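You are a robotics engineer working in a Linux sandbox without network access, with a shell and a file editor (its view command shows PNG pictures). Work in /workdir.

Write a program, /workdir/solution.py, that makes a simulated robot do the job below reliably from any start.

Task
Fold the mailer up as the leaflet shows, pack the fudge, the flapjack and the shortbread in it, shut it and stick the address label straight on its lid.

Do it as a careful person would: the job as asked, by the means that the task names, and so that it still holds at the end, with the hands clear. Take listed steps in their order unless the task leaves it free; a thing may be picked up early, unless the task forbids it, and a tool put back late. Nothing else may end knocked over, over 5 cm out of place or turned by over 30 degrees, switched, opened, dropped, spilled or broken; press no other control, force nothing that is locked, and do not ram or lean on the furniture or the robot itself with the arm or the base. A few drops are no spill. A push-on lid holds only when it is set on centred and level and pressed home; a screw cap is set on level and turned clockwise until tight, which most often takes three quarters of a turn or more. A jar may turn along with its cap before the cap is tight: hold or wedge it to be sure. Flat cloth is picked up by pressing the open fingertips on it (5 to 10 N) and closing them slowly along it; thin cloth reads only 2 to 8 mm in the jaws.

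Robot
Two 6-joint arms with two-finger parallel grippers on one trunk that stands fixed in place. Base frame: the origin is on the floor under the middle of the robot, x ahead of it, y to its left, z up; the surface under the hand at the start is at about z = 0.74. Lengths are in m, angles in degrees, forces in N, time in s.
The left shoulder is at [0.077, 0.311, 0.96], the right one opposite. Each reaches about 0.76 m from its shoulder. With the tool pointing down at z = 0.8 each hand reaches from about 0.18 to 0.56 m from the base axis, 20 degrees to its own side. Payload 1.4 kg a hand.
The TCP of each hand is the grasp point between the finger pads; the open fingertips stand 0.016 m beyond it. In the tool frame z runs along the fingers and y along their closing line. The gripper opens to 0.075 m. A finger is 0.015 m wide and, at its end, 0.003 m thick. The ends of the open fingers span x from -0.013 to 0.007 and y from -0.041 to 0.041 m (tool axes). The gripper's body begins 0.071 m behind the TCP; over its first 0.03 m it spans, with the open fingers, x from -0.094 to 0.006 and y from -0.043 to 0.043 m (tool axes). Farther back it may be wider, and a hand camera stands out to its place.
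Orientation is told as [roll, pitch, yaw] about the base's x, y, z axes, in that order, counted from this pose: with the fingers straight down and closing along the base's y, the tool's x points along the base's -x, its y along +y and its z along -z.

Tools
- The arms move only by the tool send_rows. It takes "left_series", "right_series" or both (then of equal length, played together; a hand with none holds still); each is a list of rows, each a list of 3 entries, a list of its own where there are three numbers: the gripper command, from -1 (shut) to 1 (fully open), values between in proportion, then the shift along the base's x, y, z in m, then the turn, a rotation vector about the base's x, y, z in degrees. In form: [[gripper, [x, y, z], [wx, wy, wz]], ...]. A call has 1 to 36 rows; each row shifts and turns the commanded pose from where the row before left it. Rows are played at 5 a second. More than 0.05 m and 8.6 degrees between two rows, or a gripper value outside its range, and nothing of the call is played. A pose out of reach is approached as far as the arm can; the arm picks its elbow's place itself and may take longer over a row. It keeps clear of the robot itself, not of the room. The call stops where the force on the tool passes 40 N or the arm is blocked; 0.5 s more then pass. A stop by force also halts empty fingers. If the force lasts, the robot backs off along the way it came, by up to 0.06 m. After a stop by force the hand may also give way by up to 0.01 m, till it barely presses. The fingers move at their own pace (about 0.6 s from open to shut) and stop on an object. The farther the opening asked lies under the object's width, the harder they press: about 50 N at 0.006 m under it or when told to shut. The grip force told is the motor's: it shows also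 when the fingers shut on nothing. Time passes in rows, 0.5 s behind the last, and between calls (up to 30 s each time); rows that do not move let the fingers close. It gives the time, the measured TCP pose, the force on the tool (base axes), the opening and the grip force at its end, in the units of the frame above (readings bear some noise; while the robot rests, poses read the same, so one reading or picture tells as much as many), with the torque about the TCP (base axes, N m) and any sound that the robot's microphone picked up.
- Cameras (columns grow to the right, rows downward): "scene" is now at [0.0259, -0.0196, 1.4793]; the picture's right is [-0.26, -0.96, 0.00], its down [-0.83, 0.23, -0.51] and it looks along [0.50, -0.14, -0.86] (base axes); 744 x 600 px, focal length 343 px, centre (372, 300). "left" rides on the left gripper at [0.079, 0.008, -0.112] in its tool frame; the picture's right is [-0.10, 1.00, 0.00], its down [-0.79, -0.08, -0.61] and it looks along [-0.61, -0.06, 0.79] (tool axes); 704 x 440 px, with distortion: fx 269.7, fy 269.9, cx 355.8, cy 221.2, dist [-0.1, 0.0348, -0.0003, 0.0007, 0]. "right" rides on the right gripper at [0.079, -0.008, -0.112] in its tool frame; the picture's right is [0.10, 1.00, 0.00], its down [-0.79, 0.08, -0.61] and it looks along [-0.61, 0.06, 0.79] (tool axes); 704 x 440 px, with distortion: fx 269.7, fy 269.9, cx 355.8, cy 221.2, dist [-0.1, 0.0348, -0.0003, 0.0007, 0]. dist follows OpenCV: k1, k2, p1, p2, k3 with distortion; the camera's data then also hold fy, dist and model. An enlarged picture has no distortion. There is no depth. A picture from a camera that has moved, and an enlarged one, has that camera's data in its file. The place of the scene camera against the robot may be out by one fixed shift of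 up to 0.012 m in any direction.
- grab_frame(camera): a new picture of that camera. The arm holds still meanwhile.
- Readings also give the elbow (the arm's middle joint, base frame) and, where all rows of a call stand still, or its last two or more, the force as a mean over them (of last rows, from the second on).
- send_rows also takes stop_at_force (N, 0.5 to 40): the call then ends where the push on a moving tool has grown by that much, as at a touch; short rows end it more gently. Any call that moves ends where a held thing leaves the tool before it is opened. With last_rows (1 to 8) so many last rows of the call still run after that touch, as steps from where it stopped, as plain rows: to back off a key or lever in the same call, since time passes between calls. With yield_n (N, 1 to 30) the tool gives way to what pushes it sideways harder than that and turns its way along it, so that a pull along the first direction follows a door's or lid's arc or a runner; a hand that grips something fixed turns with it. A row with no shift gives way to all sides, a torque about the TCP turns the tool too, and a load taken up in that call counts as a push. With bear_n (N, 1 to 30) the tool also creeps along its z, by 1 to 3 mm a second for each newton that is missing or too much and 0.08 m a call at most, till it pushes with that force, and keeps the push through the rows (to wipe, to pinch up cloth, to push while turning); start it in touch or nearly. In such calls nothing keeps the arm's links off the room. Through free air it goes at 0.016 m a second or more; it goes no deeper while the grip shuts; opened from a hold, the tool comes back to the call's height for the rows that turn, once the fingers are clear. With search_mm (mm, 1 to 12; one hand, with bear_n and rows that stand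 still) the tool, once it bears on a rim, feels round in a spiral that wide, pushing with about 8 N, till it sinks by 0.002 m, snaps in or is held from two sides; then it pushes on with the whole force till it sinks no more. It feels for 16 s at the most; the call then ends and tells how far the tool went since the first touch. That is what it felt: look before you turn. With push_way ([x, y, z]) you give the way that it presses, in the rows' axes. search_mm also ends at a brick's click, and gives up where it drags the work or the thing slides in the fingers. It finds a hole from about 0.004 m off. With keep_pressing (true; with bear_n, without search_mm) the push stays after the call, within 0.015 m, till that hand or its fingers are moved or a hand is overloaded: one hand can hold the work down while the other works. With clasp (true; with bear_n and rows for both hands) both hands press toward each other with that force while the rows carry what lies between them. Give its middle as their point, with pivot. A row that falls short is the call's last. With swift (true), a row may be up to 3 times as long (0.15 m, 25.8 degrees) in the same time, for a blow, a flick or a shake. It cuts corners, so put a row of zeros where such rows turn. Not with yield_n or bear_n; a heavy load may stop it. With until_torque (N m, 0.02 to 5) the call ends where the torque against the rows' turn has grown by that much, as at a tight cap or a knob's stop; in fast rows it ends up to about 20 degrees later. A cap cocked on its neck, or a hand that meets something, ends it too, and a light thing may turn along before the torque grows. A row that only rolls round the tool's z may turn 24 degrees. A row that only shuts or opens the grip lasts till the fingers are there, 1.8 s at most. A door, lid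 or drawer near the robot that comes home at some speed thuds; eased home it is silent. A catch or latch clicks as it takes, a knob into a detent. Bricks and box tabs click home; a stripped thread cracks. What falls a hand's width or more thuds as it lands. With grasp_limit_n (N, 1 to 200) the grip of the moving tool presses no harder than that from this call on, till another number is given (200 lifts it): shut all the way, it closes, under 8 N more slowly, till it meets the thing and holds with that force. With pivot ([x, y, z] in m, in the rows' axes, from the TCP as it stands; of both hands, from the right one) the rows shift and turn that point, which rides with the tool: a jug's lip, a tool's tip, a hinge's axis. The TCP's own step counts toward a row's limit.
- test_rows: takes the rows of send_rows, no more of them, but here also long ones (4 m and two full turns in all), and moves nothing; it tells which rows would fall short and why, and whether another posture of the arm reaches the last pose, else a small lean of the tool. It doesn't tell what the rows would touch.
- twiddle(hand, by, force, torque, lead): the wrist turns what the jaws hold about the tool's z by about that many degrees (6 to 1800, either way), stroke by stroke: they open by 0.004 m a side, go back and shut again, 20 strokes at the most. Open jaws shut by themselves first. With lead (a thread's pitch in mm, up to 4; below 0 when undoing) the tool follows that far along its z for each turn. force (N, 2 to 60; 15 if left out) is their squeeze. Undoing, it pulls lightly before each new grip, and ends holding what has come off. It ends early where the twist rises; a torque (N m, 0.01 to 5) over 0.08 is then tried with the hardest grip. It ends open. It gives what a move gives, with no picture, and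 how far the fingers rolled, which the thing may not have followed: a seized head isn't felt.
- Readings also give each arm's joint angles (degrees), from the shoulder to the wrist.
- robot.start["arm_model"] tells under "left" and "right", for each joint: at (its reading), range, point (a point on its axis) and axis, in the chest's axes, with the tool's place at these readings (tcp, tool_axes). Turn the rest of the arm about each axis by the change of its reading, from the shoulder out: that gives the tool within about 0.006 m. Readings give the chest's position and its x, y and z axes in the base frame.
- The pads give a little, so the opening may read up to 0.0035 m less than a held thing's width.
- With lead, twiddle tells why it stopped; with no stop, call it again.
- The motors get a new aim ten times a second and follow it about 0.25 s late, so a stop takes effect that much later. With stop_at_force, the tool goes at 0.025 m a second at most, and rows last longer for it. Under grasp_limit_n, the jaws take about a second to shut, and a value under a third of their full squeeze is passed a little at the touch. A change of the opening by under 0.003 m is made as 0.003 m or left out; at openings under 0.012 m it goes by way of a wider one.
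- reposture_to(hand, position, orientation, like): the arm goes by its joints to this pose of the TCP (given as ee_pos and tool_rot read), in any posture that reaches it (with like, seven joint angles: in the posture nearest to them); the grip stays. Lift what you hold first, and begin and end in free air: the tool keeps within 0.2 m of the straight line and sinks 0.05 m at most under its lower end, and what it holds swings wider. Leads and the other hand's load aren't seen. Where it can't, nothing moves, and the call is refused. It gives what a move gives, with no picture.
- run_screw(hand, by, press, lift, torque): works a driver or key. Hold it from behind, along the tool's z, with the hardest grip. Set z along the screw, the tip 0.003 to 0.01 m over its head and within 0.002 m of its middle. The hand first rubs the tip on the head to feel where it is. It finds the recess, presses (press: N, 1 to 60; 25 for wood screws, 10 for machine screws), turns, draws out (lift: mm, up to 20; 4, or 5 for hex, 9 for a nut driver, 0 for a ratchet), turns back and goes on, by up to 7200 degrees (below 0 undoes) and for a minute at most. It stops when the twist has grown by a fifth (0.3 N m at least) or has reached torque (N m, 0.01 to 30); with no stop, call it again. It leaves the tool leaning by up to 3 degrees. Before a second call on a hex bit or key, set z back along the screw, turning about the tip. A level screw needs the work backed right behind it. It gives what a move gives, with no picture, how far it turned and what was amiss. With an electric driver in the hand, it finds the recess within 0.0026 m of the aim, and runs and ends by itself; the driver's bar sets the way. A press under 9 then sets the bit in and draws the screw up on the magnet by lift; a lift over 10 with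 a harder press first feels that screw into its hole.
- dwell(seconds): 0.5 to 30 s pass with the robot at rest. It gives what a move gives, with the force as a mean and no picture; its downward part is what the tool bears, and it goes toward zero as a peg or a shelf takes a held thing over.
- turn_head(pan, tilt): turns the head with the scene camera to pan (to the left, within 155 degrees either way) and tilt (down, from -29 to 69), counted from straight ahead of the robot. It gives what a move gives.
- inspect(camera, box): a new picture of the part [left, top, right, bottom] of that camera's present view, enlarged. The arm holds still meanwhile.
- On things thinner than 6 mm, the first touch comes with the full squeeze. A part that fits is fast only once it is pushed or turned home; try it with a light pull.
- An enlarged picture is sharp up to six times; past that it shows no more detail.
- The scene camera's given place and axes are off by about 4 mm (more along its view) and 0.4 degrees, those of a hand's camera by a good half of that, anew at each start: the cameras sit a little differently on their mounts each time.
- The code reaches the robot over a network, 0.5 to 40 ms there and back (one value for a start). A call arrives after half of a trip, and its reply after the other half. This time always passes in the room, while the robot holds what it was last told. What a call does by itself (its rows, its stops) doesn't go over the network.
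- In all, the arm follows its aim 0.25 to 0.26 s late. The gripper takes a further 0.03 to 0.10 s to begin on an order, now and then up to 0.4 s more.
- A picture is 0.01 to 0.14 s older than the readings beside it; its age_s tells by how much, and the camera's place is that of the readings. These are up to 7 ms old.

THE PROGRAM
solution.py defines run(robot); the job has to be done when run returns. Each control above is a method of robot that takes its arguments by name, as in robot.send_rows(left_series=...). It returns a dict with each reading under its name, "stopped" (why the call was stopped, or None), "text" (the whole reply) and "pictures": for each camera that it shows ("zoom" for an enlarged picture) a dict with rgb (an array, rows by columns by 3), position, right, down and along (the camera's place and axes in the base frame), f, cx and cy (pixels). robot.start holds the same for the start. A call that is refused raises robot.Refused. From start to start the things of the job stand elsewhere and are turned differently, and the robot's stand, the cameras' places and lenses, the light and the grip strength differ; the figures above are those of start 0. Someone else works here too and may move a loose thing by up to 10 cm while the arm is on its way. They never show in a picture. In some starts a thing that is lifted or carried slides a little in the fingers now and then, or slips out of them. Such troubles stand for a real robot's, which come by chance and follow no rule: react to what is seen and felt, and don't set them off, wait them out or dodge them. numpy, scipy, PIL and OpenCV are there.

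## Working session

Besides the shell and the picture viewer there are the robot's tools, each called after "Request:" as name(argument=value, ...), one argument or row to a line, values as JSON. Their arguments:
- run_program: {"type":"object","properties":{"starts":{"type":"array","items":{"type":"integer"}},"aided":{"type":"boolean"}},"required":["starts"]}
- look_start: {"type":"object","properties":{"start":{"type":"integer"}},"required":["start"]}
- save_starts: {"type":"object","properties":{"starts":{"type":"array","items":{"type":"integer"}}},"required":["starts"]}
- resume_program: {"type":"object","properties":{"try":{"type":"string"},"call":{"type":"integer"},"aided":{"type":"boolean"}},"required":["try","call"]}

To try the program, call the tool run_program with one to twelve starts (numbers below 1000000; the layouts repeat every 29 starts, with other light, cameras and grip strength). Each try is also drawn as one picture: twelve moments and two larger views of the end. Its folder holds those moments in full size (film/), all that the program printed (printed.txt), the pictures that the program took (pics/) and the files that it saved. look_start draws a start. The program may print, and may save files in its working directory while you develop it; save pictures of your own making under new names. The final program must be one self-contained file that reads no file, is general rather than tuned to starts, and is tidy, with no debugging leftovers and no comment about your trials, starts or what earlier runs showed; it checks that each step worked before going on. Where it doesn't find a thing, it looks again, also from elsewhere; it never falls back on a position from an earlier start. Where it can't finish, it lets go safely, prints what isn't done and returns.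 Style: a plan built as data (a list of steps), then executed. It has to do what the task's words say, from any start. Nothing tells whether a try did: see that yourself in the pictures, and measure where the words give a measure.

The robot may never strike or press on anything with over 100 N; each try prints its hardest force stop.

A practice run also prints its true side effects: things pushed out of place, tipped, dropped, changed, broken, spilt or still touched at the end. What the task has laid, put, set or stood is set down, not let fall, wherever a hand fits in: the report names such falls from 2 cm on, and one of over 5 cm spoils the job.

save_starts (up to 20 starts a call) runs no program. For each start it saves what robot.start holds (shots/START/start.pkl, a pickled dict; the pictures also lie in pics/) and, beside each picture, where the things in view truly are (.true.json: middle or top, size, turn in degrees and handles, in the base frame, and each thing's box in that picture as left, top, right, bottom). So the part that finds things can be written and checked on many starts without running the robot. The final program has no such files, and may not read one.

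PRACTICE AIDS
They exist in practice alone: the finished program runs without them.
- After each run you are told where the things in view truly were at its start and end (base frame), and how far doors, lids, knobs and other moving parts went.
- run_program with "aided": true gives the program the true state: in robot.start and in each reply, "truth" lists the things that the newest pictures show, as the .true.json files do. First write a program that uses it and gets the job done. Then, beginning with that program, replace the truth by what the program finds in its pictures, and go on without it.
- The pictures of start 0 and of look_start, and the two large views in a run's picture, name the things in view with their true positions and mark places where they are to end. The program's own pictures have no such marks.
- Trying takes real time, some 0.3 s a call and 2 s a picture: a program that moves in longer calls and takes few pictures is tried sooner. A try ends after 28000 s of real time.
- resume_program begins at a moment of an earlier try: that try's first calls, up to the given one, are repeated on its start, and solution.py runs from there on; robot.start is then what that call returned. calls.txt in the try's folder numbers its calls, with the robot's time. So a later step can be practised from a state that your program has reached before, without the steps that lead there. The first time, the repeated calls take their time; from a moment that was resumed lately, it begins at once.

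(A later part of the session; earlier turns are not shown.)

Request:
run_program(
  starts=[0,1,11,2,3,4],
  aided=true,
)

```text
start 0: the program ran to its end; ended at 285 s after 156 calls; force stops 0; side effects: none; picture: runs/072_start0/film.png
truly, at the start (base frame, m): mailer middle [0.452, -0.091, 0.741], turned -61.0 degrees; fudge middle [0.386, 0.269, 0.756], turned -99.0 degrees; mailer inside top [0.456, -0.089, 0.743], turned -61.0 degrees; flapjack middle [0.472, 0.259, 0.756], turned -96.0 degrees; shortbread middle [0.559, 0.25, 0.756], turned -93.0 degrees; address label middle [0.478, -0.478, 0.815], turned -63.0 degrees; orange t-shirt middle [0.421, 0.461, 0.751], its own corners (two of the hem, then the upper outer ends) [[0.54, 0.485, 0.753], [0.538, 0.42, 0.749], [0.452, 0.391, 0.749], [0.453, 0.534, 0.751]], the middle of its top edge [0.546, 0.464, 0.748], 27% lying open; label feeder middle [0.511, -0.46, 0.777], turned -63.0 degrees; mailer right front ear middle [0.43, -0.244, 0.741], turned to -0.0 degrees (shut 90.0, open 0.0); home bakes board middle [0.472, 0.259, 0.744], turned -96.0 degrees; mailer front wall middle [0.369, -0.138, 0.741], turned to 0.0 degrees (shut 90.0, open 0.0); mailer right inner wall middle [0.554, -0.272, 0.741], turned to 0.0 degrees (shut 90.0, open 0.0); mailer right wall top middle [0.536, -0.24, 0.741], turned to 0.0 degrees (shut 90.0, open 0.0); mailer right outer wall middle [0.517, -0.207, 0.741], turned to 0.0 degrees (shut 90.0, open 0.0); mailer left inner wall middle [0.35, 0.091, 0.741], turned to 0.0 degrees (shut 90.0, open 0.0)
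truly, at the end (base frame, m): mailer middle [0.372, -0.104, 0.741], turned -87.0 degrees; fudge middle [0.386, 0.269, 0.756], turned -99.0 degrees; mailer inside top [0.376, -0.104, 0.743], turned -87.0 degrees; flapjack middle [0.472, 0.259, 0.756], turned -96.0 degrees; shortbread middle [0.559, 0.25, 0.756], turned -93.0 degrees; address label middle [0.478, -0.478, 0.815], turned -63.0 degrees; mailer right front ear middle [0.295, -0.231, 0.766], turned to -1.4 degrees (shut 90.0, open 0.0); mailer right lid wing middle [0.459, -0.213, 0.87], turned to 0.4 degrees (shut 90.0, open 0.0); mailer right inner wall middle [0.383, -0.312, 0.742], turned to -0.1 degrees (shut 90.0, open 0.0); mailer right wall top middle [0.382, -0.275, 0.742], turned to 0.1 degrees (shut 90.0, open 0.0); orange t-shirt middle [0.421, 0.461, 0.751], its own corners (two of the hem, then the upper outer ends) [[0.54, 0.485, 0.753], [0.538, 0.42, 0.749], [0.452, 0.391, 0.749], [0.453, 0.534, 0.751]], the middle of its top edge [0.546, 0.464, 0.748], 27% lying open; mailer right outer wall middle [0.379, -0.237, 0.742], turned to 0.0 degrees (shut 90.0, open 0.0); mailer right back ear middle [0.452, -0.222, 0.773], turned to -14.0 degrees (shut 90.0, open 0.0); home bakes board middle [0.472, 0.259, 0.744], turned -96.0 degrees; label feeder middle [0.511, -0.46, 0.777], turned -63.0 degrees; mailer tuck flap middle [0.466, -0.099, 0.959], turned to 0.0 degrees (shut 90.0, open 0.0)
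truly, parts that move: mailer right front ear turns from 90 (shut) to 0 (open) degrees: -0 at the start, -1.4 to 0.6 on the way, -1.4 at the end; mailer front wall turns from 90 (shut) to 0 (open) degrees: 0 at the start, -37.4 to 97.4 on the way, 47.8 at the end; mailer right inner wall turns from 90 (shut) to 0 (open) degrees: 0 at the start, -0.3 to 0 on the way, -0.1 at the end; mailer right wall top turns from 90 (shut) to 0 (open) degrees: 0 at the start, -0.1 to 0.1 on the way, 0.1 at the end; mailer right outer wall turns from 90 (shut) to 0 (open) degrees: 0 at the start, -2.3 to 0.6 on the way, 0 at the end; mailer left inner wall turns from 90 (shut) to 0 (open) degrees: 0 at the start, 0 to 1.5 on the way, 0 at the end; mailer left wall top turns from 90 (shut) to 0 (open) degrees: 0 at the start, -0.4 to 3.7 on the way, 0 at the end; mailer left outer wall turns from 90 (shut) to 0 (open) degrees: 0 at the start, -1.8 to 2.3 on the way, 0.5 at the end
Trying to roll in the left wall: the tabs have not clicked into their slots.
Trying to roll in the left wall: the front wall is not in the jaws.

start 1: the program ran to its end; ended at 396 s after 216 calls; force stops 1, the hardest at 43 N; side effects: none; picture: runs/072_start1/film.png
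truly, at the start (base frame, m): mailer middle [0.474, 0.014, 0.741], turned -123.0 degrees; fudge middle [0.406, 0.292, 0.756], turned -75.0 degrees; mailer inside top [0.477, 0.012, 0.743], turned -123.0 degrees; flapjack middle [0.488, 0.319, 0.756], turned -72.0 degrees; shortbread middle [0.571, 0.347, 0.756], turned -69.0 degrees; address label middle [0.451, -0.29, 0.815], turned -111.0 degrees; mailer right front ear middle [0.327, -0.036, 0.741], turned to -0.0 degrees (shut 90.0, open 0.0); orange t-shirt middle [0.421, 0.561, 0.751], its own corners (two of the hem, then the upper outer ends) [[0.54, 0.585, 0.753], [0.538, 0.52, 0.749], [0.452, 0.491, 0.749], [0.453, 0.634, 0.751]], the middle of its top edge [0.546, 0.564, 0.748], 27% lying open; mailer right wall top middle [0.38, -0.129, 0.741], turned to 0.0 degrees (shut 90.0, open 0.0); mailer right inner wall middle [0.36, -0.16, 0.741], turned to 0.0 degrees (shut 90.0, open 0.0); mailer right outer wall middle [0.401, -0.097, 0.741], turned to 0.0 degrees (shut 90.0, open 0.0); mailer front wall middle [0.394, 0.067, 0.741], turned to 0.0 degrees (shut 90.0, open 0.0); mailer right back ear middle [0.486, -0.14, 0.741], turned to 0.0 degrees (shut 90.0, open 0.0); mailer back wall middle [0.554, -0.039, 0.741], turned to -0.0 degrees (shut 90.0, open 0.0); mailer left front ear middle [0.462, 0.168, 0.741], turned to -0.0 degrees (shut 90.0, open 0.0); home bakes board middle [0.488, 0.319, 0.744], turned -72.0 degrees
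truly, at the end (base frame, m): mailer middle [0.382, 0.018, 0.741], turned -94.0 degrees; fudge middle [0.399, 0.307, 0.756], turned -79.0 degrees; mailer inside top [0.386, 0.018, 0.743], turned -94.0 degrees; flapjack middle [0.483, 0.329, 0.756], turned -76.0 degrees; shortbread middle [0.568, 0.35, 0.756], turned -73.0 degrees; address label middle [0.451, -0.29, 0.815], turned -111.0 degrees; label feeder middle [0.486, -0.304, 0.777], turned -111.0 degrees; home bakes board middle [0.483, 0.329, 0.744], turned -76.0 degrees; mailer left lid wing middle [0.453, 0.126, 0.871], turned to 0.8 degrees (shut 90.0, open 0.0); mailer left wall top middle [0.388, 0.113, 0.81], turned to 92.9 degrees (shut 90.0, open 0.0); mailer right wall top middle [0.371, -0.142, 0.776], turned to 54.8 degrees (shut 90.0, open 0.0); mailer right inner wall middle [0.372, -0.12, 0.805], turned to 50.1 degrees (shut 90.0, open 0.0); mailer left front ear middle [0.354, 0.115, 0.775], turned to 89.5 degrees (shut 90.0, open 0.0); mailer left outer wall middle [0.389, 0.116, 0.776], turned to 89.6 degrees (shut 90.0, open 0.0); mailer right lid wing middle [0.437, -0.099, 0.871], turned to 0.8 degrees (shut 90.0, open 0.0); mailer left inner wall middle [0.388, 0.109, 0.776], turned to 86.5 degrees (shut 90.0, open 0.0)
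truly, parts that move: mailer right front ear turns from 90 (shut) to 0 (open) degrees: -0 at the start, -0 to 147.7 on the way, 81.7 at the end; mailer right wall top turns from 90 (shut) to 0 (open) degrees: 0 at the start, -3 to 98.9 on the way, 54.8 at the end; mailer right inner wall turns from 90 (shut) to 0 (open) degrees: 0 at the start, -2.7 to 95.6 on the way, 50.1 at the end; mailer right outer wall turns from 90 (shut) to 0 (open) degrees: 0 at the start, -6.3 to 90.3 on the way, 26.6 at the end; mailer front wall turns from 90 (shut) to 0 (open) degrees: 0 at the start, -36.6 to 96.8 on the way, 88.9 at the end; mailer right back ear turns from 90 (shut) to 0 (open) degrees: 0 at the start, -22.7 to 142.1 on the way, 82.7 at the end; mailer back wall turns from 90 (shut) to 0 (open) degrees: -0 at the start, -0.2 to 151.8 on the way, 89.4 at the end; mailer left front ear turns from 90 (shut) to 0 (open) degrees: -0 at the start, -0 to 143.1 on the way, 89.5 at the end
Trying to roll in the right wall: the tabs have not clicked into their slots.
Trying to roll in the right wall: the arm was stopped: stopped in row 3 (right hand): the force on the tool passed its limit at 43 N (the readings are from after the stop); the commanded pose is now the measured one.

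start 11: the program ran to its end; ended at 179 s after 119 calls; force stops 1, the hardest at 40 N; side effects: none; picture: runs/072_start11/film.png
truly, at the start (base frame, m): mailer middle [0.342, -0.106, 0.741], turned -85.0 degrees; fudge middle [0.335, 0.254, 0.756], turned -86.0 degrees; mailer inside top [0.346, -0.106, 0.743], turned -85.0 degrees; flapjack middle [0.422, 0.264, 0.756], turned -83.0 degrees; shortbread middle [0.508, 0.275, 0.756], turned -80.0 degrees; address label middle [0.362, -0.491, 0.815], turned -59.0 degrees; orange t-shirt middle [0.321, 0.461, 0.751], its own corners (two of the hem, then the upper outer ends) [[0.44, 0.485, 0.753], [0.438, 0.42, 0.749], [0.352, 0.391, 0.749], [0.353, 0.534, 0.751]], the middle of its top edge [0.446, 0.464, 0.748], 27% lying open; mailer front wall middle [0.246, -0.114, 0.741], turned to 0.0 degrees (shut 90.0, open 0.0); mailer right front ear middle [0.257, -0.236, 0.741], turned to -0.0 degrees (shut 90.0, open 0.0); mailer right outer wall middle [0.352, -0.239, 0.741], turned to 0.0 degrees (shut 90.0, open 0.0); mailer right wall top middle [0.355, -0.277, 0.741], turned to 0.0 degrees (shut 90.0, open 0.0); mailer back wall middle [0.438, -0.099, 0.741], turned to -0.0 degrees (shut 90.0, open 0.0); mailer right back ear middle [0.446, -0.221, 0.741], turned to 0.0 degrees (shut 90.0, open 0.0); mailer right inner wall middle [0.358, -0.314, 0.741], turned to 0.0 degrees (shut 90.0, open 0.0); mailer left front ear middle [0.237, 0.008, 0.741], turned to -0.0 degrees (shut 90.0, open 0.0); mailer left outer wall middle [0.331, 0.026, 0.741], turned to 0.0 degrees (shut 90.0, open 0.0)
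truly, at the end (base frame, m): mailer middle [0.279, -0.112, 0.741], turned -97.0 degrees; fudge middle [0.335, 0.254, 0.756], turned -86.0 degrees; mailer inside top [0.283, -0.112, 0.743], turned -97.0 degrees; flapjack middle [0.422, 0.264, 0.756], turned -83.0 degrees; shortbread middle [0.508, 0.275, 0.756], turned -80.0 degrees; address label middle [0.362, -0.491, 0.815], turned -59.0 degrees; mailer right lid wing middle [0.39, -0.24, 0.854], turned to 0.6 degrees (shut 90.0, open 0.0); mailer right inner wall middle [0.254, -0.318, 0.744], turned to 1.2 degrees (shut 90.0, open 0.0); mailer right back ear middle [0.341, -0.243, 0.77], turned to 0.2 degrees (shut 90.0, open 0.0); mailer right wall top middle [0.258, -0.282, 0.742], turned to 1.2 degrees (shut 90.0, open 0.0); orange t-shirt middle [0.321, 0.461, 0.751], its own corners (two of the hem, then the upper outer ends) [[0.44, 0.485, 0.753], [0.438, 0.42, 0.749], [0.352, 0.391, 0.749], [0.353, 0.534, 0.751]], the middle of its top edge [0.446, 0.464, 0.748], 27% lying open; label feeder middle [0.394, -0.471, 0.777], turned -59.0 degrees; mailer right outer wall middle [0.263, -0.244, 0.742], turned to 0.5 degrees (shut 90.0, open 0.0); mailer right front ear middle [0.181, -0.223, 0.766], turned to 1.4 degrees (shut 90.0, open 0.0); mailer tuck flap middle [0.449, -0.133, 0.932], turned to -0.0 degrees (shut 90.0, open 0.0); home bakes board middle [0.422, 0.264, 0.744], turned -83.0 degrees
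truly, parts that move: mailer front wall turns from 90 (shut) to 0 (open) degrees: 0 at the start, -39.9 to 97.2 on the way, 45.6 at the end; mailer right front ear turns from 90 (shut) to 0 (open) degrees: -0 at the start, -0 to 1.4 on the way, 1.4 at the end; mailer right outer wall turns from 90 (shut) to 0 (open) degrees: 0 at the start, -2.5 to 2 on the way, 0.5 at the end; mailer right wall top turns from 90 (shut) to 0 (open) degrees: 0 at the start, 0 to 1.2 on the way, 1.2 at the end; mailer back wall turns from 90 (shut) to 0 (open) degrees: -0 at the start, -0.3 to 88.5 on the way, 60.5 at the end; mailer right back ear turns from 90 (shut) to 0 (open) degrees: 0 at the start, -0.5 to 0.7 on the way, 0.2 at the end; mailer right inner wall turns from 90 (shut) to 0 (open) degrees: 0 at the start, 0 to 1.2 on the way, 1.2 at the end; mailer left front ear turns from 90 (shut) to 0 (open) degrees: -0 at the start, -0 to 0.2 on the way, 0.2 at the end
Trying to raise the back wall: the arm was stopped: stopped in row 21 (right hand): the force on the tool passed its limit at 40 N (the readings are from after the stop); the commanded pose is now the measured one.
Trying to raise the back wall: the front wall is not in the jaws.

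start 2: the program ran to its end; ended at 160 s after 110 calls; force stops 1, the hardest at 40 N; side effects: none; picture: runs/072_start2/film.png
truly, at the start (base frame, m): mailer middle [0.441, -0.147, 0.741], turned -88.0 degrees; fudge middle [0.406, 0.218, 0.756], turned -101.0 degrees; mailer inside top [0.445, -0.147, 0.743], turned -88.0 degrees; flapjack middle [0.493, 0.206, 0.756], turned -98.0 degrees; shortbread middle [0.579, 0.194, 0.756], turned -95.0 degrees; address label middle [0.461, -0.51, 0.815], turned -57.0 degrees; mailer front wall middle [0.346, -0.15, 0.741], turned to 0.0 degrees (shut 90.0, open 0.0); mailer right front ear middle [0.351, -0.273, 0.741], turned to -0.0 degrees (shut 90.0, open 0.0); mailer right outer wall middle [0.446, -0.28, 0.741], turned to 0.0 degrees (shut 90.0, open 0.0); mailer right wall top middle [0.447, -0.318, 0.741], turned to 0.0 degrees (shut 90.0, open 0.0); mailer left front ear middle [0.342, -0.028, 0.741], turned to -0.0 degrees (shut 90.0, open 0.0); mailer right inner wall middle [0.449, -0.355, 0.741], turned to 0.0 degrees (shut 90.0, open 0.0); orange t-shirt middle [0.42, 0.411, 0.751], its own corners (two of the hem, then the upper outer ends) [[0.54, 0.435, 0.753], [0.538, 0.37, 0.749], [0.452, 0.341, 0.749], [0.453, 0.484, 0.751]], the middle of its top edge [0.546, 0.414, 0.748], 27% lying open; mailer back wall middle [0.537, -0.144, 0.741], turned to -0.0 degrees (shut 90.0, open 0.0); mailer right back ear middle [0.54, -0.266, 0.741], turned to 0.0 degrees (shut 90.0, open 0.0); mailer left outer wall middle [0.437, -0.014, 0.741], turned to 0.0 degrees (shut 90.0, open 0.0)
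truly, at the end (base frame, m): mailer middle [0.412, -0.142, 0.741], turned -86.0 degrees; fudge middle [0.406, 0.218, 0.756], turned -101.0 degrees; mailer inside top [0.416, -0.142, 0.743], turned -86.0 degrees; flapjack middle [0.493, 0.206, 0.756], turned -98.0 degrees; shortbread middle [0.579, 0.194, 0.756], turned -95.0 degrees; address label middle [0.461, -0.51, 0.815], turned -57.0 degrees; mailer right front ear middle [0.335, -0.27, 0.765], turned to -0.1 degrees (shut 90.0, open 0.0); mailer right inner wall middle [0.426, -0.35, 0.742], turned to -0.0 degrees (shut 90.0, open 0.0); mailer right wall top middle [0.424, -0.313, 0.742], turned to -0.1 degrees (shut 90.0, open 0.0); orange t-shirt middle [0.42, 0.411, 0.751], its own corners (two of the hem, then the upper outer ends) [[0.54, 0.435, 0.753], [0.538, 0.37, 0.749], [0.452, 0.341, 0.749], [0.453, 0.484, 0.751]], the middle of its top edge [0.546, 0.414, 0.748], 27% lying open; mailer right outer wall middle [0.421, -0.275, 0.742], turned to 0.1 degrees (shut 90.0, open 0.0); mailer front wall middle [0.327, -0.148, 0.766], turned to 44.5 degrees (shut 90.0, open 0.0); label feeder middle [0.493, -0.49, 0.777], turned -57.0 degrees; mailer right back ear middle [0.509, -0.259, 0.761], turned to 0.2 degrees (shut 90.0, open 0.0); home bakes board middle [0.493, 0.206, 0.744], turned -98.0 degrees; mailer right lid wing middle [0.586, -0.244, 0.817], turned to 0.1 degrees (shut 90.0, open 0.0)
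truly, parts that move: mailer front wall turns from 90 (shut) to 0 (open) degrees: 0 at the start, 0 to 96.7 on the way, 44.5 at the end; mailer right front ear turns from 90 (shut) to 0 (open) degrees: -0 at the start, -0.2 to 0.1 on the way, -0.1 at the end; mailer right outer wall turns from 90 (shut) to 0 (open) degrees: 0 at the start, 0 to 0.5 on the way, 0.1 at the end; mailer right wall top turns from 90 (shut) to 0 (open) degrees: 0 at the start, -0.1 to 0 on the way, -0.1 at the end; mailer left front ear turns from 90 (shut) to 0 (open) degrees: -0 at the start, -0 to -0 on the way, 0 at the end; mailer right inner wall turns from 90 (shut) to 0 (open) degrees: 0 at the start, 0 to 0 on the way, -0 at the end; mailer back wall turns from 90 (shut) to 0 (open) degrees: -0 at the start, -0.5 to 90.6 on the way, 36 at the end; mailer right back ear turns from 90 (shut) to 0 (open) degrees: 0 at the start, 0 to 0.2 on the way, 0.2 at the end
Trying to raise the front wall: the arm was stopped: stopped in row 5 (right hand): the force on the tool passed its limit at 40 N (the readings are from after the stop); the commanded pose is now the measured one.
Trying to raise the back wall: the back wall has not stayed up.
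Trying to raise the back wall: the front wall is not in the jaws.

start 3: the program ran to its end; ended at 52 s after 49 calls; force stops 0; side effects: none; picture: runs/072_start3/film.png
truly, at the start (base frame, m): mailer middle [0.343, -0.025, 0.741], turned -63.0 degrees; fudge middle [0.314, 0.377, 0.756], turned -116.0 degrees; mailer inside top [0.346, -0.023, 0.743], turned -63.0 degrees; flapjack middle [0.394, 0.344, 0.756], turned -113.0 degrees; shortbread middle [0.475, 0.311, 0.756], turned -110.0 degrees; address label middle [0.383, -0.383, 0.815], turned -89.0 degrees; mailer front wall middle [0.257, -0.068, 0.741], turned to 0.0 degrees (shut 90.0, open 0.0); mailer right front ear middle [0.313, -0.177, 0.741], turned to -0.0 degrees (shut 90.0, open 0.0); mailer right outer wall middle [0.402, -0.143, 0.741], turned to 0.0 degrees (shut 90.0, open 0.0); mailer right wall top middle [0.419, -0.177, 0.741], turned to 0.0 degrees (shut 90.0, open 0.0); mailer back wall middle [0.429, 0.019, 0.741], turned to -0.0 degrees (shut 90.0, open 0.0); mailer right back ear middle [0.482, -0.092, 0.741], turned to 0.0 degrees (shut 90.0, open 0.0); mailer right inner wall middle [0.436, -0.211, 0.741], turned to 0.0 degrees (shut 90.0, open 0.0); mailer left front ear middle [0.203, 0.042, 0.741], turned to -0.0 degrees (shut 90.0, open 0.0); mailer left outer wall middle [0.283, 0.094, 0.741], turned to 0.0 degrees (shut 90.0, open 0.0); mailer left inner wall middle [0.249, 0.161, 0.741], turned to 0.0 degrees (shut 90.0, open 0.0)
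truly, at the end (base frame, m): mailer middle [0.343, -0.025, 0.741], turned -63.0 degrees; fudge middle [0.314, 0.377, 0.756], turned -116.0 degrees; mailer inside top [0.346, -0.023, 0.743], turned -63.0 degrees; flapjack middle [0.394, 0.344, 0.756], turned -113.0 degrees; shortbread middle [0.475, 0.311, 0.756], turned -110.0 degrees; address label middle [0.383, -0.383, 0.815], turned -89.0 degrees; label feeder middle [0.421, -0.382, 0.777], turned -89.0 degrees; home bakes board middle [0.394, 0.344, 0.744], turned -113.0 degrees; mailer right front ear middle [0.313, -0.177, 0.741], turned to -0.0 degrees (shut 90.0, open 0.0); orange t-shirt middle [0.321, 0.561, 0.751], its own corners (two of the hem, then the upper outer ends) [[0.44, 0.585, 0.753], [0.438, 0.52, 0.749], [0.352, 0.491, 0.749], [0.353, 0.634, 0.751]], the middle of its top edge [0.446, 0.564, 0.748], 27% lying open; mailer left inner wall middle [0.249, 0.161, 0.741], turned to 0.0 degrees (shut 90.0, open 0.0); mailer right inner wall middle [0.436, -0.211, 0.741], turned to 0.0 degrees (shut 90.0, open 0.0); mailer right wall top middle [0.419, -0.177, 0.741], turned to 0.0 degrees (shut 90.0, open 0.0); mailer left wall top middle [0.266, 0.128, 0.741], turned to 0.0 degrees (shut 90.0, open 0.0); mailer right outer wall middle [0.402, -0.143, 0.741], turned to 0.0 degrees (shut 90.0, open 0.0); mailer left back ear middle [0.372, 0.127, 0.741], turned to 0.0 degrees (shut 90.0, open 0.0)
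truly, parts that move: mailer front wall turns from 90 (shut) to 0 (open) degrees: 0 at the start, 0 to 0 on the way, 0 at the end; mailer right front ear turns from 90 (shut) to 0 (open) degrees: -0 at the start, -0 to -0 on the way, -0 at the end; mailer right outer wall turns from 90 (shut) to 0 (open) degrees: 0 at the start, 0 to 0 on the way, 0 at the end; mailer right wall top turns from 90 (shut) to 0 (open) degrees: 0 at the start, 0 to 0 on the way, 0 at the end; mailer back wall turns from 90 (shut) to 0 (open) degrees: -0 at the start, -0 to -0 on the way, -0 at the end; mailer right back ear turns from 90 (shut) to 0 (open) degrees: 0 at the start, 0 to 0 on the way, 0 at the end; mailer right inner wall turns from 90 (shut) to 0 (open) degrees: 0 at the start, 0 to 0 on the way, 0 at the end; mailer left front ear turns from 90 (shut) to 0 (open) degrees: -0 at the start, -0 to -0 on the way, -0 at the end
Trying to raise the front wall: the flat mailer is not to be seen.
Trying to raise the front wall: the flat mailer is not to be seen.

start 4: the program ran to its end; ended at 275 s after 150 calls; force stops 0; side effects: none; picture: runs/072_start4/film.png
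truly, at the start (base frame, m): mailer middle [0.44, -0.002, 0.741], turned -61.0 degrees; fudge middle [0.502, 0.286, 0.756], turned -84.0 degrees; mailer inside top [0.443, 0.0, 0.743], turned -61.0 degrees; flapjack middle [0.588, 0.3, 0.756], turned -81.0 degrees; shortbread middle [0.674, 0.313, 0.756], turned -78.0 degrees; address label middle [0.478, -0.372, 0.815], turned -72.0 degrees; mailer left inner wall middle [0.338, 0.18, 0.741], turned to 0.0 degrees (shut 90.0, open 0.0); mailer left wall top middle [0.356, 0.148, 0.741], turned to 0.0 degrees (shut 90.0, open 0.0); mailer left back ear middle [0.463, 0.151, 0.741], turned to 0.0 degrees (shut 90.0, open 0.0); mailer left outer wall middle [0.375, 0.114, 0.741], turned to 0.0 degrees (shut 90.0, open 0.0); mailer left lid wing middle [0.551, 0.19, 0.741], turned to 0.0 degrees (shut 90.0, open 0.0); label feeder middle [0.514, -0.36, 0.777], turned -72.0 degrees; home bakes board middle [0.588, 0.3, 0.744], turned -81.0 degrees; mailer left front ear middle [0.297, 0.059, 0.741], turned to -0.0 degrees (shut 90.0, open 0.0); orange t-shirt middle [0.42, 0.511, 0.751], its own corners (two of the hem, then the upper outer ends) [[0.54, 0.535, 0.753], [0.538, 0.47, 0.749], [0.452, 0.441, 0.749], [0.453, 0.584, 0.751]], the middle of its top edge [0.545, 0.514, 0.748], 27% lying open; mailer back wall middle [0.524, 0.045, 0.741], turned to -0.0 degrees (shut 90.0, open 0.0)
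truly, at the end (base frame, m): mailer middle [0.369, -0.073, 0.742], turned -86.0 degrees; fudge middle [0.502, 0.286, 0.756], turned -84.0 degrees; mailer inside top [0.373, -0.072, 0.743], turned -86.0 degrees; flapjack middle [0.588, 0.3, 0.756], turned -81.0 degrees; shortbread middle [0.674, 0.313, 0.756], turned -78.0 degrees; address label middle [0.478, -0.372, 0.815], turned -72.0 degrees; mailer right front ear middle [0.295, -0.201, 0.766], turned to 0.2 degrees (shut 90.0, open 0.0); mailer right inner wall middle [0.385, -0.28, 0.742], turned to 0.2 degrees (shut 90.0, open 0.0); mailer right lid wing middle [0.452, -0.18, 0.87], turned to 0.3 degrees (shut 90.0, open 0.0); mailer right wall top middle [0.382, -0.243, 0.742], turned to 0.9 degrees (shut 90.0, open 0.0); mailer right outer wall middle [0.379, -0.205, 0.741], turned to -0.0 degrees (shut 90.0, open 0.0); orange t-shirt middle [0.42, 0.511, 0.751], its own corners (two of the hem, then the upper outer ends) [[0.54, 0.535, 0.753], [0.538, 0.47, 0.749], [0.452, 0.441, 0.749], [0.453, 0.584, 0.751]], the middle of its top edge [0.545, 0.514, 0.748], 27% lying open; label feeder middle [0.514, -0.36, 0.777], turned -72.0 degrees; mailer right back ear middle [0.452, -0.188, 0.773], turned to -19.5 degrees (shut 90.0, open 0.0); mailer tuck flap middle [0.452, -0.066, 0.96], turned to 0.0 degrees (shut 90.0, open 0.0); mailer left wall top middle [0.357, 0.078, 0.79], turned to 42.6 degrees (shut 90.0, open 0.0)
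truly, parts that move: mailer left inner wall turns from 90 (shut) to 0 (open) degrees: 0 at the start, 0 to 110.1 on the way, 64.2 at the end; mailer left wall top turns from 90 (shut) to 0 (open) degrees: 0 at the start, 0 to 78.8 on the way, 42.6 at the end; mailer left back ear turns from 90 (shut) to 0 (open) degrees: 0 at the start, -49.1 to 138.2 on the way, 79.7 at the end; mailer left outer wall turns from 90 (shut) to 0 (open) degrees: 0 at the start, -1.7 to 90.3 on the way, 40.3 at the end; mailer left lid wing turns from 90 (shut) to 0 (open) degrees: 0 at the start, 0 to 1.2 on the way, 1 at the end; mailer left front ear turns from 90 (shut) to 0 (open) degrees: -0 at the start, -0 to 145.5 on the way, 83.9 at the end; mailer back wall turns from 90 (shut) to 0 (open) degrees: -0 at the start, -0.1 to 151.8 on the way, 83.8 at the end; mailer right front ear turns from 90 (shut) to 0 (open) degrees: -0 at the start, -0 to 0.3 on the way, 0.2 at the end
Trying to roll in the left wall: the tabs have not clicked into their slots.
Trying to roll in the left wall: the front wall is not in the jaws.
```

```bash
cd /workdir && ./sm 072
```

```text
# 072_start0
  == 00 29 26s M(452 -91 0|-61 t0) 
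  61   STOP stopped in row 5 (left hand): the held thing left the tool; the comman
  == 01 65 77s M(445 -94 1|-59 t0) front=49
  == 02 70 91s M(372 -72 3|-91 t2) front=85 back=2
  == 03 82 127s M(371 -71 2|-91 t1) back=64
  == 04 98 173s M(382 -77 0|-90 t0) bearR=-18
  == 05 124 230s M(388 -77 2|-93 t1) front=83 bearR=-18 fearL=80
  !! step 6 roll in the left wall [('roll_side', 1135)] Trouble('the tabs have not clicked into their slots')
  !! step 6 roll in the left wall [('roll_side', 1112), ('hold_front', 967), ('grip_front', 947), ('check_card', 671)] Trouble('the front wall is not in the jaws')
  GAVE UP at 6
# 072_start1
  == 00 29 26s M(474 14 0|-123 t0) 
  60   STOP stopped in row 8 (right hand): the held thing left the tool; the comma
  == 01 64 76s M(464 19 1|-125 t0) front=48
  == 02 69 90s M(381 -3 3|-92 t1) 
  == 03 81 125s M(381 -11 1|-92 t1) back=64
  == 04 103 184s M(389 -22 0|-91 t0) 
  == 05 129 236s M(394 -16 0|-92 t0) bearR=-22 fearL=82
  135   STOP stopped in row 2 (left hand): the held thing left the tool; the comman
  136   STOP stopped in row 5 (left hand): the held thing left the tool; the comman
  == 06 148 270s M(399 -14 1|-92 t1) bearR=-22 
  == 07 169 314s M(386 21 1|-91 t0) fearR=85
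  174   STOP stopped in row 5 (right hand): the held thing left the tool; the comma
  !! step 8 roll in the right wall [('roll_side', 1135)] Trouble('the tabs have not clicked into their slots')
  208   STOP stopped in row 3 (right hand): the force on the tool passed its limit
  !! step 8 roll in the right wall [('roll_side', 1125), ('move', 1519), ('move', 626)] Trouble('the arm was stopped: stopped in row 3 (right hand): the force on the tool passed its limit at 43 N (the readings are from after the sto
  GAVE UP at 8
# 072_start11
  == 00 29 25s M(342 -106 0|-85 t0) 
  82   STOP stopped in row 3 (right hand): the held thing left the tool; the comma
  == 01 86 109s M(358 -98 1|-86 t0) front=48
  == 02 92 120s M(368 -93 0|-90 t0) 
  102   STOP stopped in row 21 (right hand): the force on the tool passed its limit
  !! step 3 raise the back wall [('fold_back', 1014), ('move', 1519), ('move', 626)] Trouble('the arm was stopped: stopped in row 21 (right hand): the force on the tool passed its limit at 40 N (the readings are from after the stop)
  !! step 3 raise the back wall [('fold_back', 996), ('hold_front', 967), ('grip_front', 947), ('check_card', 671)] Trouble('the front wall is not in the jaws')
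  GAVE UP at 3
# 072_start2
  == 00 29 26s M(441 -147 0|-88 t0) 
  54   STOP stopped in row 5 (right hand): the force on the tool passed its limit
  !! step 1 raise the front wall [('raise_front', 912), ('tip_front', 895), ('move', 1519), ('move', 626)] Trouble('the arm was stopped: stopped in row 5 (right hand): the force on the tool passed its limit at 40 N (the readings are
  71   STOP stopped in row 5 (right hand): the held thing left the tool; the comma
  == 01 75 89s M(443 -143 1|-88 t0) front=44
  == 02 81 101s M(374 -112 1|-90 t0) 
  !! step 3 raise the back wall [('fold_back', 1020)] Trouble('the back wall has not stayed up')
  !! step 3 raise the back wall [('fold_back', 996), ('hold_front', 967), ('grip_front', 947), ('check_card', 671)] Trouble('the front wall is not in the jaws')
  GAVE UP at 3
# 072_start3
  == 00 29 26s M(343 -25 0|-63 t0) 
  !! step 1 raise the front wall [('raise_front', 909), ('hover_over_front', 878), ('find_blank', 742)] Trouble('the flat mailer is not to be seen')
  !! step 1 raise the front wall [('raise_front', 909), ('hover_over_front', 878), ('find_blank', 742)] Trouble('the flat mailer is not to be seen')
  GAVE UP at 1
# 072_start4
  == 00 29 26s M(440 -2 0|-61 t0) 
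  55   STOP stopped in row 3 (left hand): the held thing left the tool; the comman
  == 01 59 72s M(431 -6 1|-60 t0) front=49
  == 02 64 85s M(373 -49 3|-90 t2) back=2
  == 03 76 120s M(375 -45 2|-91 t1) back=64
  == 04 93 168s M(378 -49 0|-91 t0) bearR=-23
  == 05 118 219s M(386 -45 2|-91 t1) bearR=-22 fearL=84
  123   STOP stopped in row 5 (left hand): the held thing left the tool; the comman
  124   STOP stopped in row 6 (left hand): the held thing left the tool; the comman
  !! step 6 roll in the left wall [('roll_side', 1135)] Trouble('the tabs have not clicked into their slots')
  !! step 6 roll in the left wall [('roll_side', 1112), ('hold_front', 967), ('grip_front', 947), ('check_card', 671)] Trouble('the front wall is not in the jaws')
  GAVE UP at 6
```

```bash
cd /workdir && for r in 072_start0 072_start4; do W=250 ./lq $r | sed -n '/== saved 04/,/!! step/p' | sed -E 's/ w0.0\/[0-9]+//g' | grep -v -E "fold_ear:|wait" | tail -32; done
```

```text
101 177s grip_front:945 r [1.8 1.2 1.4][0 -0.2 -0.4] F[1 0 3] w74.6/0 M(382 -77 0|-90) front=43 bearR=-18 back=89
102 180s grip_front:946 r [-4.6 2.7 5.4][0.9 0.9 0.1] F[-1 -3 4] w3.2/7 M(387 -73 0|-91) front=89 bearR=-18 back=85
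103 188s check_card:669 r [-3.7 5.3 4.5][1.6 1.2 0.4] F[0 -1 3] w3.2/7 M(389 -74 1|-91) front=88 bearR=-18 back=83
104 188s grip_front:951 r [-1 1.1 -0.3][0 0.9 0.3] F[2 4 -1] w3.1/6 M(390 -74 1|-91) front=88 bearR=-18 back=83
105 190s slide:984 r [-1.6 7.9 3.9][2 0.6 0.6] F[1 2 1] w3.2/7 M(385 -74 3|-92 t2) front=83 bearR=-18 back=83
 fit (388.7 -72.2|-90.5) front=90 back=81 bearR=-19 bearL=-10 q0.59 
112 207s draw_back_up:1091 l [-2.9 -3.2 -4.1][-0.6 0 0.1] F[-4 -5 2] w42.0/0 M(385 -75 3|-92 t2) bearL=80 front=83 back=76
113 208s draw_back_up:1092 l [-1.3 -1.9 -3.5][-0.5 -0.5 -0.2] F[-2 -2 1] w2.0/50 M(387 -73 3|-92 t2) front=83 back=76
114 210s draw_back_up:1093 l [2.1 -0.8 -2.1][-1 -1.3 -0.4] F[0 0 3] w2.0/50 M(387 -74 3|-92 t1) front=84 back=92
115 211s draw_back_up:1094 l [0.8 -0.7 -4.1][0.4 -0.5 0 ] F[-2 -4 0] w2.0/50 M(387 -74 3|-92 t2) front=83 back=87
116 212s let_go:977 l [-1.1 -1.3 -4.9][-0.3 -0.3 0 ] F[1 0 0] w30.1/0 M(387 -74 3|-92 t2) bearL=80 front=83 back=87
117 213s let_go:978 l [-1.3 -0.7 -7.7][-0.6 -0.2 -0.1] F[5 5 -4] w30.1/0 M(387 -74 3|-92 t2) bearL=80 front=83
 fit (391.2 -75.2|-92.1) front=90 back=85 bearR=-19 fearL=80 bearL=83 q0.64 fearL~10.0
== saved 05 at call 124 230s M(388 -77 2|-93 t1) front=83 bearR=-18 back=86 fearL=80
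125 232s roll_side:1113 r [0.5 2.5 0.7][1 -0.3 0.3] F[-2 -5 1] w3.1/6 l [-3.5 -0.2 -2.9][0.2 0.3 -0.2] F[-2 -3 4] M(388 -77 5|-93 t4) front=83 bearR=-18 back=86
126 234s roll_side:1114 l [-3.2 -0.8 -3.5][0 0.4 -0.6] F[2 -4 2] M(389 -78 5|-93 t4) front=83 fearL=80 bearR=-18
127 235s roll_side:1115 l [-2.4 -3 -8.1][-0.7 0.3 -0.4] F[1 0 -2] r [-1.8 4.6 3.4][1.3 1.1 0.2] F[2 -2 0] w3.2/7 M(393 -74 3|-94 t2) front=84 fearL=80 bearR=-18
128 240s roll_side:1116 l [0.1 -15.1 -19.6][-2.9 0.3 -1.5] F[0 -1 0] w60.9/0 r [-4.2 4.2 3.7][1 1.3 0.6] F[1 -1 2] w3.2/7 M(394 -72 3|-95 t2) fearL=80 front=84 bearL=80 back=83 bearR=-18
129 242s roll_side:1118 l [27.3 -14.4 -17.2][-3.6 -6.1 -1.7] F[-3 -1 1] w38.9/1 r [-6.3 2.8 4.1][0.7 1.8 0.7] F[2 -1 0] w3.2/7 M(391 -69 3|-93 t2) fearL=153 front=84 bearL=80 back=83 bearR=-18
130 244s roll_side:1119 l [34.2 -11.3 -10.5][-2.8 -6.8 -1.7] F[2 3 1] w19.9/0 M(390 -68 3|-93 t3) fearL=158 front=84 bearL=80 back=83 bearR=-18
131 245s roll_side:1121 l [4.9 3.5 -9.7][0.8 -1.5 -0.2] F[2 1 0] w0.3/50 r [-7.6 1.2 4.1][1 2.2 2.2] F[0 -2 2] w4.1/11 M(378 -58 3|-86 t3) fearL=112 bearL=80 front=85 back=82
132 247s roll_side:1122 l [4.8 3.7 -9.4][0.8 -1.5 -0.2] F[6 5 0] w0.3/50 M(378 -58 3|-86 t3) fearL=112 bearL=80 front=85 back=82
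133 248s roll_side:1125 l [3.5 2.3 -12.2][0.3 -1.4 0.3] F[0 1 3] w0.3/51 M(378 -59 3|-86 t2) fearL=111 bearL=80 front=86 back=82
134 249s roll_side:1125 l [1.3 0.3 -17.8][-0.7 -1.3 0.3] F[2 3 8] w0.3/50 M(375 -61 3|-86 t1) fearL=106 bearL=80 outerL=2 front=89 back=78
135 250s roll_side:1125 l [-0.3 -0.2 -19.7][-0.9 -1.2 0.6] F[1 3 12] w0.2/50 M(374 -61 3|-86 t1) fearL=103 bearL=80 outerL=2 front=91 back=76
136 251s roll_side:1126 l [-7.8 -2.2 -17.4][-0.9 1.1 0.4] F[1 2 0] w22.3/0 M(376 -62 3|-87 t1) bearL=61 front=87 back=76
137 252s let_go:977 l [-6.5 -1 -8.7][-0.7 0.6 0.3] F[0 2 -2] w30.3/0 M(381 -66 2|-90 t2) bearL=64 front=86 back=76
138 253s let_go:978 l [-4.8 -1.6 -8.5][-0.7 0.5 -0.2] F[-1 -1 -3] w30.3/0 M(381 -66 2|-90 t2) front=86 bearL=64
139 257s roll_side:1129 l [-4.5 -1 -4.7][0.1 0.5 -0.1] F[-4 -6 -1] w39.3/0 M(382 -66 2|-91 t2) bearL=64 front=86 back=76
140 259s roll_side:1130 l [-11.9 -25.6 -54.8][-6.8 2.5 -0 ] F[-1 -1 0] w39.3/0 M(382 -67 2|-91 t1) fearL=51 bearL=64 front=86 back=76
141 260s roll_side:1131 l [-3.1 0.5 -8.6][-0.2 0.4 -0.1] F[8 7 -1] w39.3/0 M(382 -67 2|-91 t1) fearL=71 front=86 bearL=64 back~74
!! step 6 roll in the left wall [('roll_side', 1135)] Trouble('the tabs have not clicked into their slots')
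97 176s grip_front:946 r [-5.1 1.7 5.2][0.8 1.1 0.2] F[0 -3 3] w2.1/58 M(380 -44 0|-91) front=91 bearR=-23 back=86
98 177s grip_front:951 r [-2.2 -0.1 0.7][0.1 1.1 0.3] F[1 2 -1] w2.1/58 M(381 -44 1|-91) front=89 bearR=-23 back=86
99 178s slide:984 r [-2.5 2.5 4.3][0.4 1.1 -0.1] F[0 0 1] w2.0/58 M(382 -43 3|-91 t2) front=87 bearR=-23 back=86
 fit (381.6 -42.6|-90.5) front=90 back=84 bearR=-23 bearL=-10 q0.62 
106 195s draw_back_up:1091 l [-1.7 -3.5 -3.3][-0.2 -0.6 -0.1] F[-5 -6 4] w42.0/0 M(382 -43 2|-91 t2) bearL=80 front=87 back=79
107 196s draw_back_up:1092 l [-0.3 -3.1 -2.9][-0.5 -1 -0.7] F[0 -1 1] w2.0/58 M(383 -42 3|-90 t2) front=86 back=79
108 198s draw_back_up:1093 l [3.4 -0.9 2.9][-0.2 -1.6 -0.7] F[0 0 5] w2.0/58 M(384 -45 5|-91 t3) front=91 back=92
109 199s draw_back_up:1094 l [0.5 -1.8 -3.4][0.2 -0.9 -0.2] F[-3 -2 0] w2.0/58 M(383 -43 2|-91 t1) front=87 back=89
110 200s let_go:977 l [0.4 -1.6 -3.4][0.2 -0.9 -0.1] F[1 -1 0] w30.0/0 M(383 -43 2|-91 t1) bearL=80 front=87 back=89
111 201s let_go:978 l [-2.9 -2.4 -7.2][-0.5 -0.2 -0.5] F[5 4 -4] w30.0/0 M(383 -43 2|-91 t1) front=87 bearL=80
 fit (385.6 -42.8|-90.5) front=90 back=87 bearR=-23 fearL=80 bearL=82 q0.62 fearL~10.0
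== saved 05 at call 118 219s M(386 -45 2|-91 t1) front=87 bearR=-22 back=88 fearL=84
119 221s roll_side:1113 r [4.3 3.1 1 ][0.6 -1.8 -0.6] F[0 -2 5] w2.0/58 l [-2.6 -3.2 -2.4][-0.3 -0.3 -0.3] F[3 -6 1] M(387 -44 17|-92 t7) front=89 outerR=2 topR=4 bearR=-22 back=88
120 223s roll_side:1114 l [-2.4 -3.8 -1.6][-0.1 -0.4 -0.2] F[1 1 2] M(388 -44 17|-92 t7) front=89 outerR=2 topR=4 bearR=-22 back=88
121 224s roll_side:1115 l [-4.4 -4.8 -8.6][-0.7 0.6 -0.4] F[2 -2 -1] r [-1.6 4.1 3.7][1.4 1.4 0.2] F[3 -2 2] w2.0/58 M(389 -39 2|-91 t1) innerL=8 topL=9 front=87 outerL=18 fearL=84 bearR=-22
122 229s roll_side:1116 l [3.9 -12.8 -8.9][-1.7 -1.3 -1.3] F[-1 -1 4] w61.1/0 r [-3.6 3 3.7][0.8 1.1 0.1] F[2 0 0] w2.1/58 M(389 -37 2|-91 t1) innerL=44 topL=69 front=87 back=83
123 STOP stopped in row 5 (left hand): the held thing left the tool; the comman
123 231s roll_side:1118 l [-7.5 -12.7 -3.6][-2.4 0.3 -0.6] F[1 1 0] w38.5/0 r [-0.1 1.1 2 ][0.7 0.6 -0 ] F[1 1 0] w2.1/58 M(386 -39 2|-91 t1) innerL=64 topL=79 front=88 back=84
124 STOP stopped in row 6 (left hand): the held thing left the tool; the comman
124 233s roll_side:1119 l [-2.4 -14.8 -2.6][-3.7 0.4 -0.3] F[0 0 0] w19.7/1 M(386 -43 1|-92) innerL=98 topL=72 front=89 back=84
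125 235s roll_side:1121 l [-1.3 -6 -2.7][-1.7 0.2 -0.2] F[-1 0 0] w8.5/51 r [-0.4 5.9 3.5][1.1 0.5 -0.5] F[1 0 1] w2.1/58 M(392 -41 2|-92 t1) innerL=110 topL=70 front=87 back=84
126 237s roll_side:1122 l [-1.1 -6.1 -2.7][-1.7 0.2 -0.2] F[0 0 0] w9.0/14 M(392 -41 2|-92 t1) innerL=110 topL=70 front=87 back=84
127 238s roll_side:1125 l [0.1 -6.3 -4.9][-1.5 -0.3 -0.3] F[3 3 7] w9.0/15 M(393 -42 2|-92 t1) innerL=110 topL=70 front=87 back=84
128 239s roll_side:1125 l [0.1 -6.6 -6.5][-1.7 -0.4 -0.1] F[-1 -1 12] w9.0/15 M(393 -42 2|-92 t1) innerL=110 topL=71 front=88 back=84
129 240s roll_side:1125 l [1.1 -7.4 -6.6][-1.7 -0.4 -0.3] F[0 0 17] w9.0/15 M(393 -42 2|-92 t1) innerL=109 topL=71 front=88 back=84
130 241s roll_side:1126 l [-4.7 -14 -16.2][-2.8 0.6 0.1] F[1 2 -1] w22.0/0 M(392 -42 2|-92 t1) innerL=109 topL=69 front=87 bearR=-22
131 242s let_go:977 l [5.9 -2.5 -2.1][-0.4 -1.5 -0.1] F[6 7 -2] w30.1/0 M(392 -39 2|-91 t2) innerL=95 topL=64 front=86 back=84
132 243s let_go:978 l [1.3 -3.7 -4.3][-0.3 -0.4 -0.2] F[2 4 -1] w30.0/0 M(391 -36 4|-91 t2) innerL=65 fearL=86 topL=44 front=86 outerL=62 bearL=85
133 247s roll_side:1129 l [3 -1.5 0.9][-1.1 0.1 0.8] F[-7 -8 -1] w39.0/0 M(393 -38 3|-91 t2) innerL=72 fearL=84 front=86 topL=48 outerL=41 bearL=80
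134 249s roll_side:1130 l [7.3 -3 6 ][-1.5 -0.8 0.4] F[0 -2 20] w39.0/0 M(393 -43 2|-91 t1) innerL=77 fearL=84 front=87 topL=43 outerL=42 bearL=81
135 250s roll_side:1131 l [5.7 -0.6 -3.3][-1.4 -0.1 0.5] F[-2 -4 -2] w39.0/0 M(392 -41 2|-91 t1) innerL=64 front=87 fearL=84 topL=43 outerL=40 bearL=80
!! step 6 roll in the left wall [('roll_side', 1135)] Trouble('the tabs have not clicked into their slots')
```

```bash
cd /workdir && for r in 072_start1; do W=270 ./lq $r | sed -n '/== saved 05/,/!! step/p' | sed -E 's/ w0.0\/[0-9]+//g' | grep -E "roll_side|==|fit"; done
```

```text
== saved 05 at call 129 236s M(394 -16 0|-92) front=87 bearR=-22 back=87 fearL=82
130 238s roll_side:1113 r [5.1 4.8 -1.6][1.1 -1.5 -0.8] F[0 0 10] w2.1/56 l [-0.6 0.6 1.7][0.1 0.2 -0.1] F[0 1 2] M(397 -18 14|-93 t5) outerR=2 front=88 topR=3 bearR=-22 back=87
131 240s roll_side:1114 l [-7.6 0.6 -1.8][-0.3 1.9 0.9] F[-4 2 -2] M(398 -18 14|-93 t5) outerR=2 front=88 topR=3 bearR=-22
132 242s roll_side:1115 l [-3.5 2 -3.5][0.1 1.4 0 ] F[-4 4 -3] r [-2.3 8.2 2.4][1.9 1.8 -0.4] F[4 -2 3] w2.1/56 M(401 -12 2|-93 t1) innerL=11 topL=12 front=88 outerL=17 fearL=82 bearR=-22
133 247s roll_side:1116 l [5.5 -6.3 -5.2][-1.2 -0.5 -0.8] F[-2 0 4] w61.0/0 r [-5 7.2 2 ][1.7 1.9 -0.1] F[3 -1 2] w2.1/56 M(401 -9 2|-93 t1) innerL=24 topL=82 front=88 back=84
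134 248s roll_side:1118 l [-2.4 -4.6 1.3][-1.3 0.1 -0.3] F[-8 0 9] w39.9/3 r [-3.9 6.2 1.8][1.4 1.6 0 ] F[6 -2 1] w2.1/56 M(400 -10 2|-93 t1) innerL=44 front=88 back=84
136 252s roll_side:1119 l [-1.7 -5.4 6.5][-1.7 0.1 0.3] F[0 2 -1] w18.2/9 M(401 -15 1|-93) topL=82 front=88 back=85
137 253s roll_side:1121 l [3.1 -3.8 3.3][-1 -1 -0.4] F[-1 -1 4] w8.4/56 r [2.2 7.5 1.2][1.5 0.3 -0.4] F[3 -1 1] w2.1/56 M(401 -16 1|-93 t1) innerL=109 topL=71 front=88 back=85
138 255s roll_side:1122 l [2.9 -3.8 3.3][-1 -0.9 -0.4] F[-2 -1 3] w9.0/14 M(401 -16 1|-93 t1) innerL=109 topL=71 front=88 back=85
139 256s roll_side:1125 l [3.6 -4.1 2.3][-0.8 -0.8 -0.5] F[-2 -1 11] w9.0/14 M(401 -16 1|-93 t1) innerL=109 topL=71 front=88 back=85
140 257s roll_side:1125 l [3.5 -3.9 1.6][-0.9 -1 -0.4] F[-2 -2 17] w9.0/15 M(401 -16 1|-93 t1) innerL=107 topL=73 front=88 back=85
141 258s roll_side:1125 l [4.1 -4.1 0 ][-1 -1 -0.4] F[-1 -3 20] w9.1/15 heard: click, click M(401 -16 1|-93 t1) innerL=100 topL=81 front=88
142 259s roll_side:1126 l [-2.1 -11.4 -12.6][-2.6 0.3 -0.1] F[0 0 0] w22.1/0 M(400 -15 1|-92 t1) innerL=99 topL=80 front=88
145 265s roll_side:1129 l [4.2 -1.3 -0.7][-0.8 0.3 0.5] F[-6 -7 0] w39.1/0 M(399 -14 1|-92 t1) topL=80 innerL=99 front=88
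146 267s roll_side:1130 l [7.3 -0.2 -0.1][-0.8 -0.2 0.4] F[2 2 20] w39.1/0 M(399 -14 1|-92 t1) topL=95 innerL=86 front=88
147 268s roll_side:1131 l [5.1 -0.1 -1.8][-0.9 0.1 0.3] F[5 4 -1] w39.1/0 M(399 -14 1|-92 t1) topL=94 front=88 innerL=86 
== saved 06 at call 148 270s M(399 -14 1|-92 t1) front=88 bearR=-22 back=88 innerL=86
 fit (388.3 -6.0|-92.1) front=87 back=88 bearR=-23 q0.69 
 fit (374.7 20.5|-91.3) front=90 back=87 bearR=-24 q0.66 
 fit (380.7 24.3|-90.5) front=90 back=88 fearR=80 bearR=82 q0.66 fearR~10.0
== saved 07 at call 169 314s M(386 21 1|-91) front=90 innerL=86 topL=94 back=89 fearR=85
170 317s roll_side:1113 l [2.7 0.6 -4.4][-0.6 0.9 -0 ] F[1 2 0] w2.1/56 r [1.4 0.1 1.7][0.2 -0.4 0.2] F[2 2 2] M(384 16 16|-92 t9) front=90 innerL=86 topL=94 back=89 fearR=85
171 319s roll_side:1114 r [3.4 -1.9 10.5][-0.1 0.7 -0.7] F[3 -10 11] M(383 16 16|-92 t9) front=90 innerL=86 topL=94 back=89
172 320s roll_side:1115 r [2.3 -3.4 -5.5][-1 -1.2 -0.2] F[0 0 -5] l [5.4 -1.1 0.3][-0.5 -0.5 -0.6] F[-2 -3 0] w2.1/56 M(383 12 3|-92 t1) innerR=8 front=90 topR=8 innerL=86 topL=94 outerR=19 fearR=85
173 324s roll_side:1116 r [-4 -8.9 -6.9][-1.4 0.5 0.8] F[1 1 3] w63.8/0 l [5.1 -0.6 -0.7][-0.9 -0.1 -0.4] F[-2 -2 0] w2.1/56 M(383 13 1|-92 t1) innerR=10 topR=95 front=90 innerL=86 topL=94 
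174 326s roll_side:1118 r [5.9 -5.9 2.7][-1.6 -0.9 -0.1] F[-4 7 -2] w41.2/0 l [2.2 -1 -2.2][-0.7 0.3 -0.7] F[-1 0 -1] w2.1/56 M(383 14 1|-92) topR=99 innerR=31 front=90 innerL=86 topL=94 
175 328s roll_side:1119 r [0.3 -8.7 7.3][-2.4 0.1 -0.2] F[7 0 11] w21.0/8 M(383 16 1|-92) innerR=73 front=91 innerL=86 topL=94 
176 330s roll_side:1121 r [-5.2 -6.2 4.9][-2 2.3 0.1] F[2 0 5] w18.1/49 l [0.1 -1.1 -1.6][-0.4 0.1 -0.2] F[-1 2 -1] w2.1/56 M(383 18 1|-92) innerR=83 topR=84 front=90 innerL=86 topL=94 
177 332s roll_side:1122 r [-4.9 -5.9 4.8][-1.9 2.2 0 ] F[1 0 3] w18.3/14 M(383 18 1|-92) innerR=82 topR=84 front=90 innerL=86 topL=94 
178 333s roll_side:1125 r [-4.8 -5.8 4.5][-1.6 2.2 0.1] F[-1 1 12] w18.3/13 M(383 18 1|-92) innerR=82 topR=85 front=90 innerL=86 topL=94 
179 334s roll_side:1125 r [-4.8 -5.7 4.4][-1.6 2 0.1] F[4 -3 19] w18.3/13 M(383 18 1|-92) innerR=82 topR=85 front=90 innerL=86 topL=94 
180 335s roll_side:1125 r [-4.9 -5.9 3.8][-1.8 2 0.1] F[4 -4 24] w18.3/13 M(383 18 1|-92) innerR=82 topR=85 front=90 innerL=86 topL=94 
181 336s roll_side:1126 r [-2.2 -9.4 -9 ][-2 0.7 -0.1] F[1 0 1] w21.8/0 M(383 18 1|-92) innerR=96 topR=76 front=90 innerL=86 topL=94 
184 342s roll_side:1129 r [1.5 -4.5 -1.3][-0.3 -1.1 -0 ] F[0 0 3] w38.8/0 M(383 16 1|-92) innerR=54 front=90 topR=58 innerL=86 outerR=50 topL=94 bearR=86
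185 344s roll_side:1130 r [-0.6 -2.9 1.2][-0.5 -0.9 -0 ] F[0 -1 19] w38.6/0 M(383 17 1|-92) innerR=64 topR=54 front=90 outerR=51 innerL=86 topL=94 
186 345s roll_side:1131 r [0.1 -3.8 -3.1][-0.4 -1.1 0.1] F[1 -1 -3] w38.8/0 M(383 17 1|-92) innerR=51 front=90 innerL=86 topL=94 topR=54 outerR=50
!! step 8 roll in the right wall [('roll_side', 1135)] Trouble('the tabs have not clicked into their slots')
```

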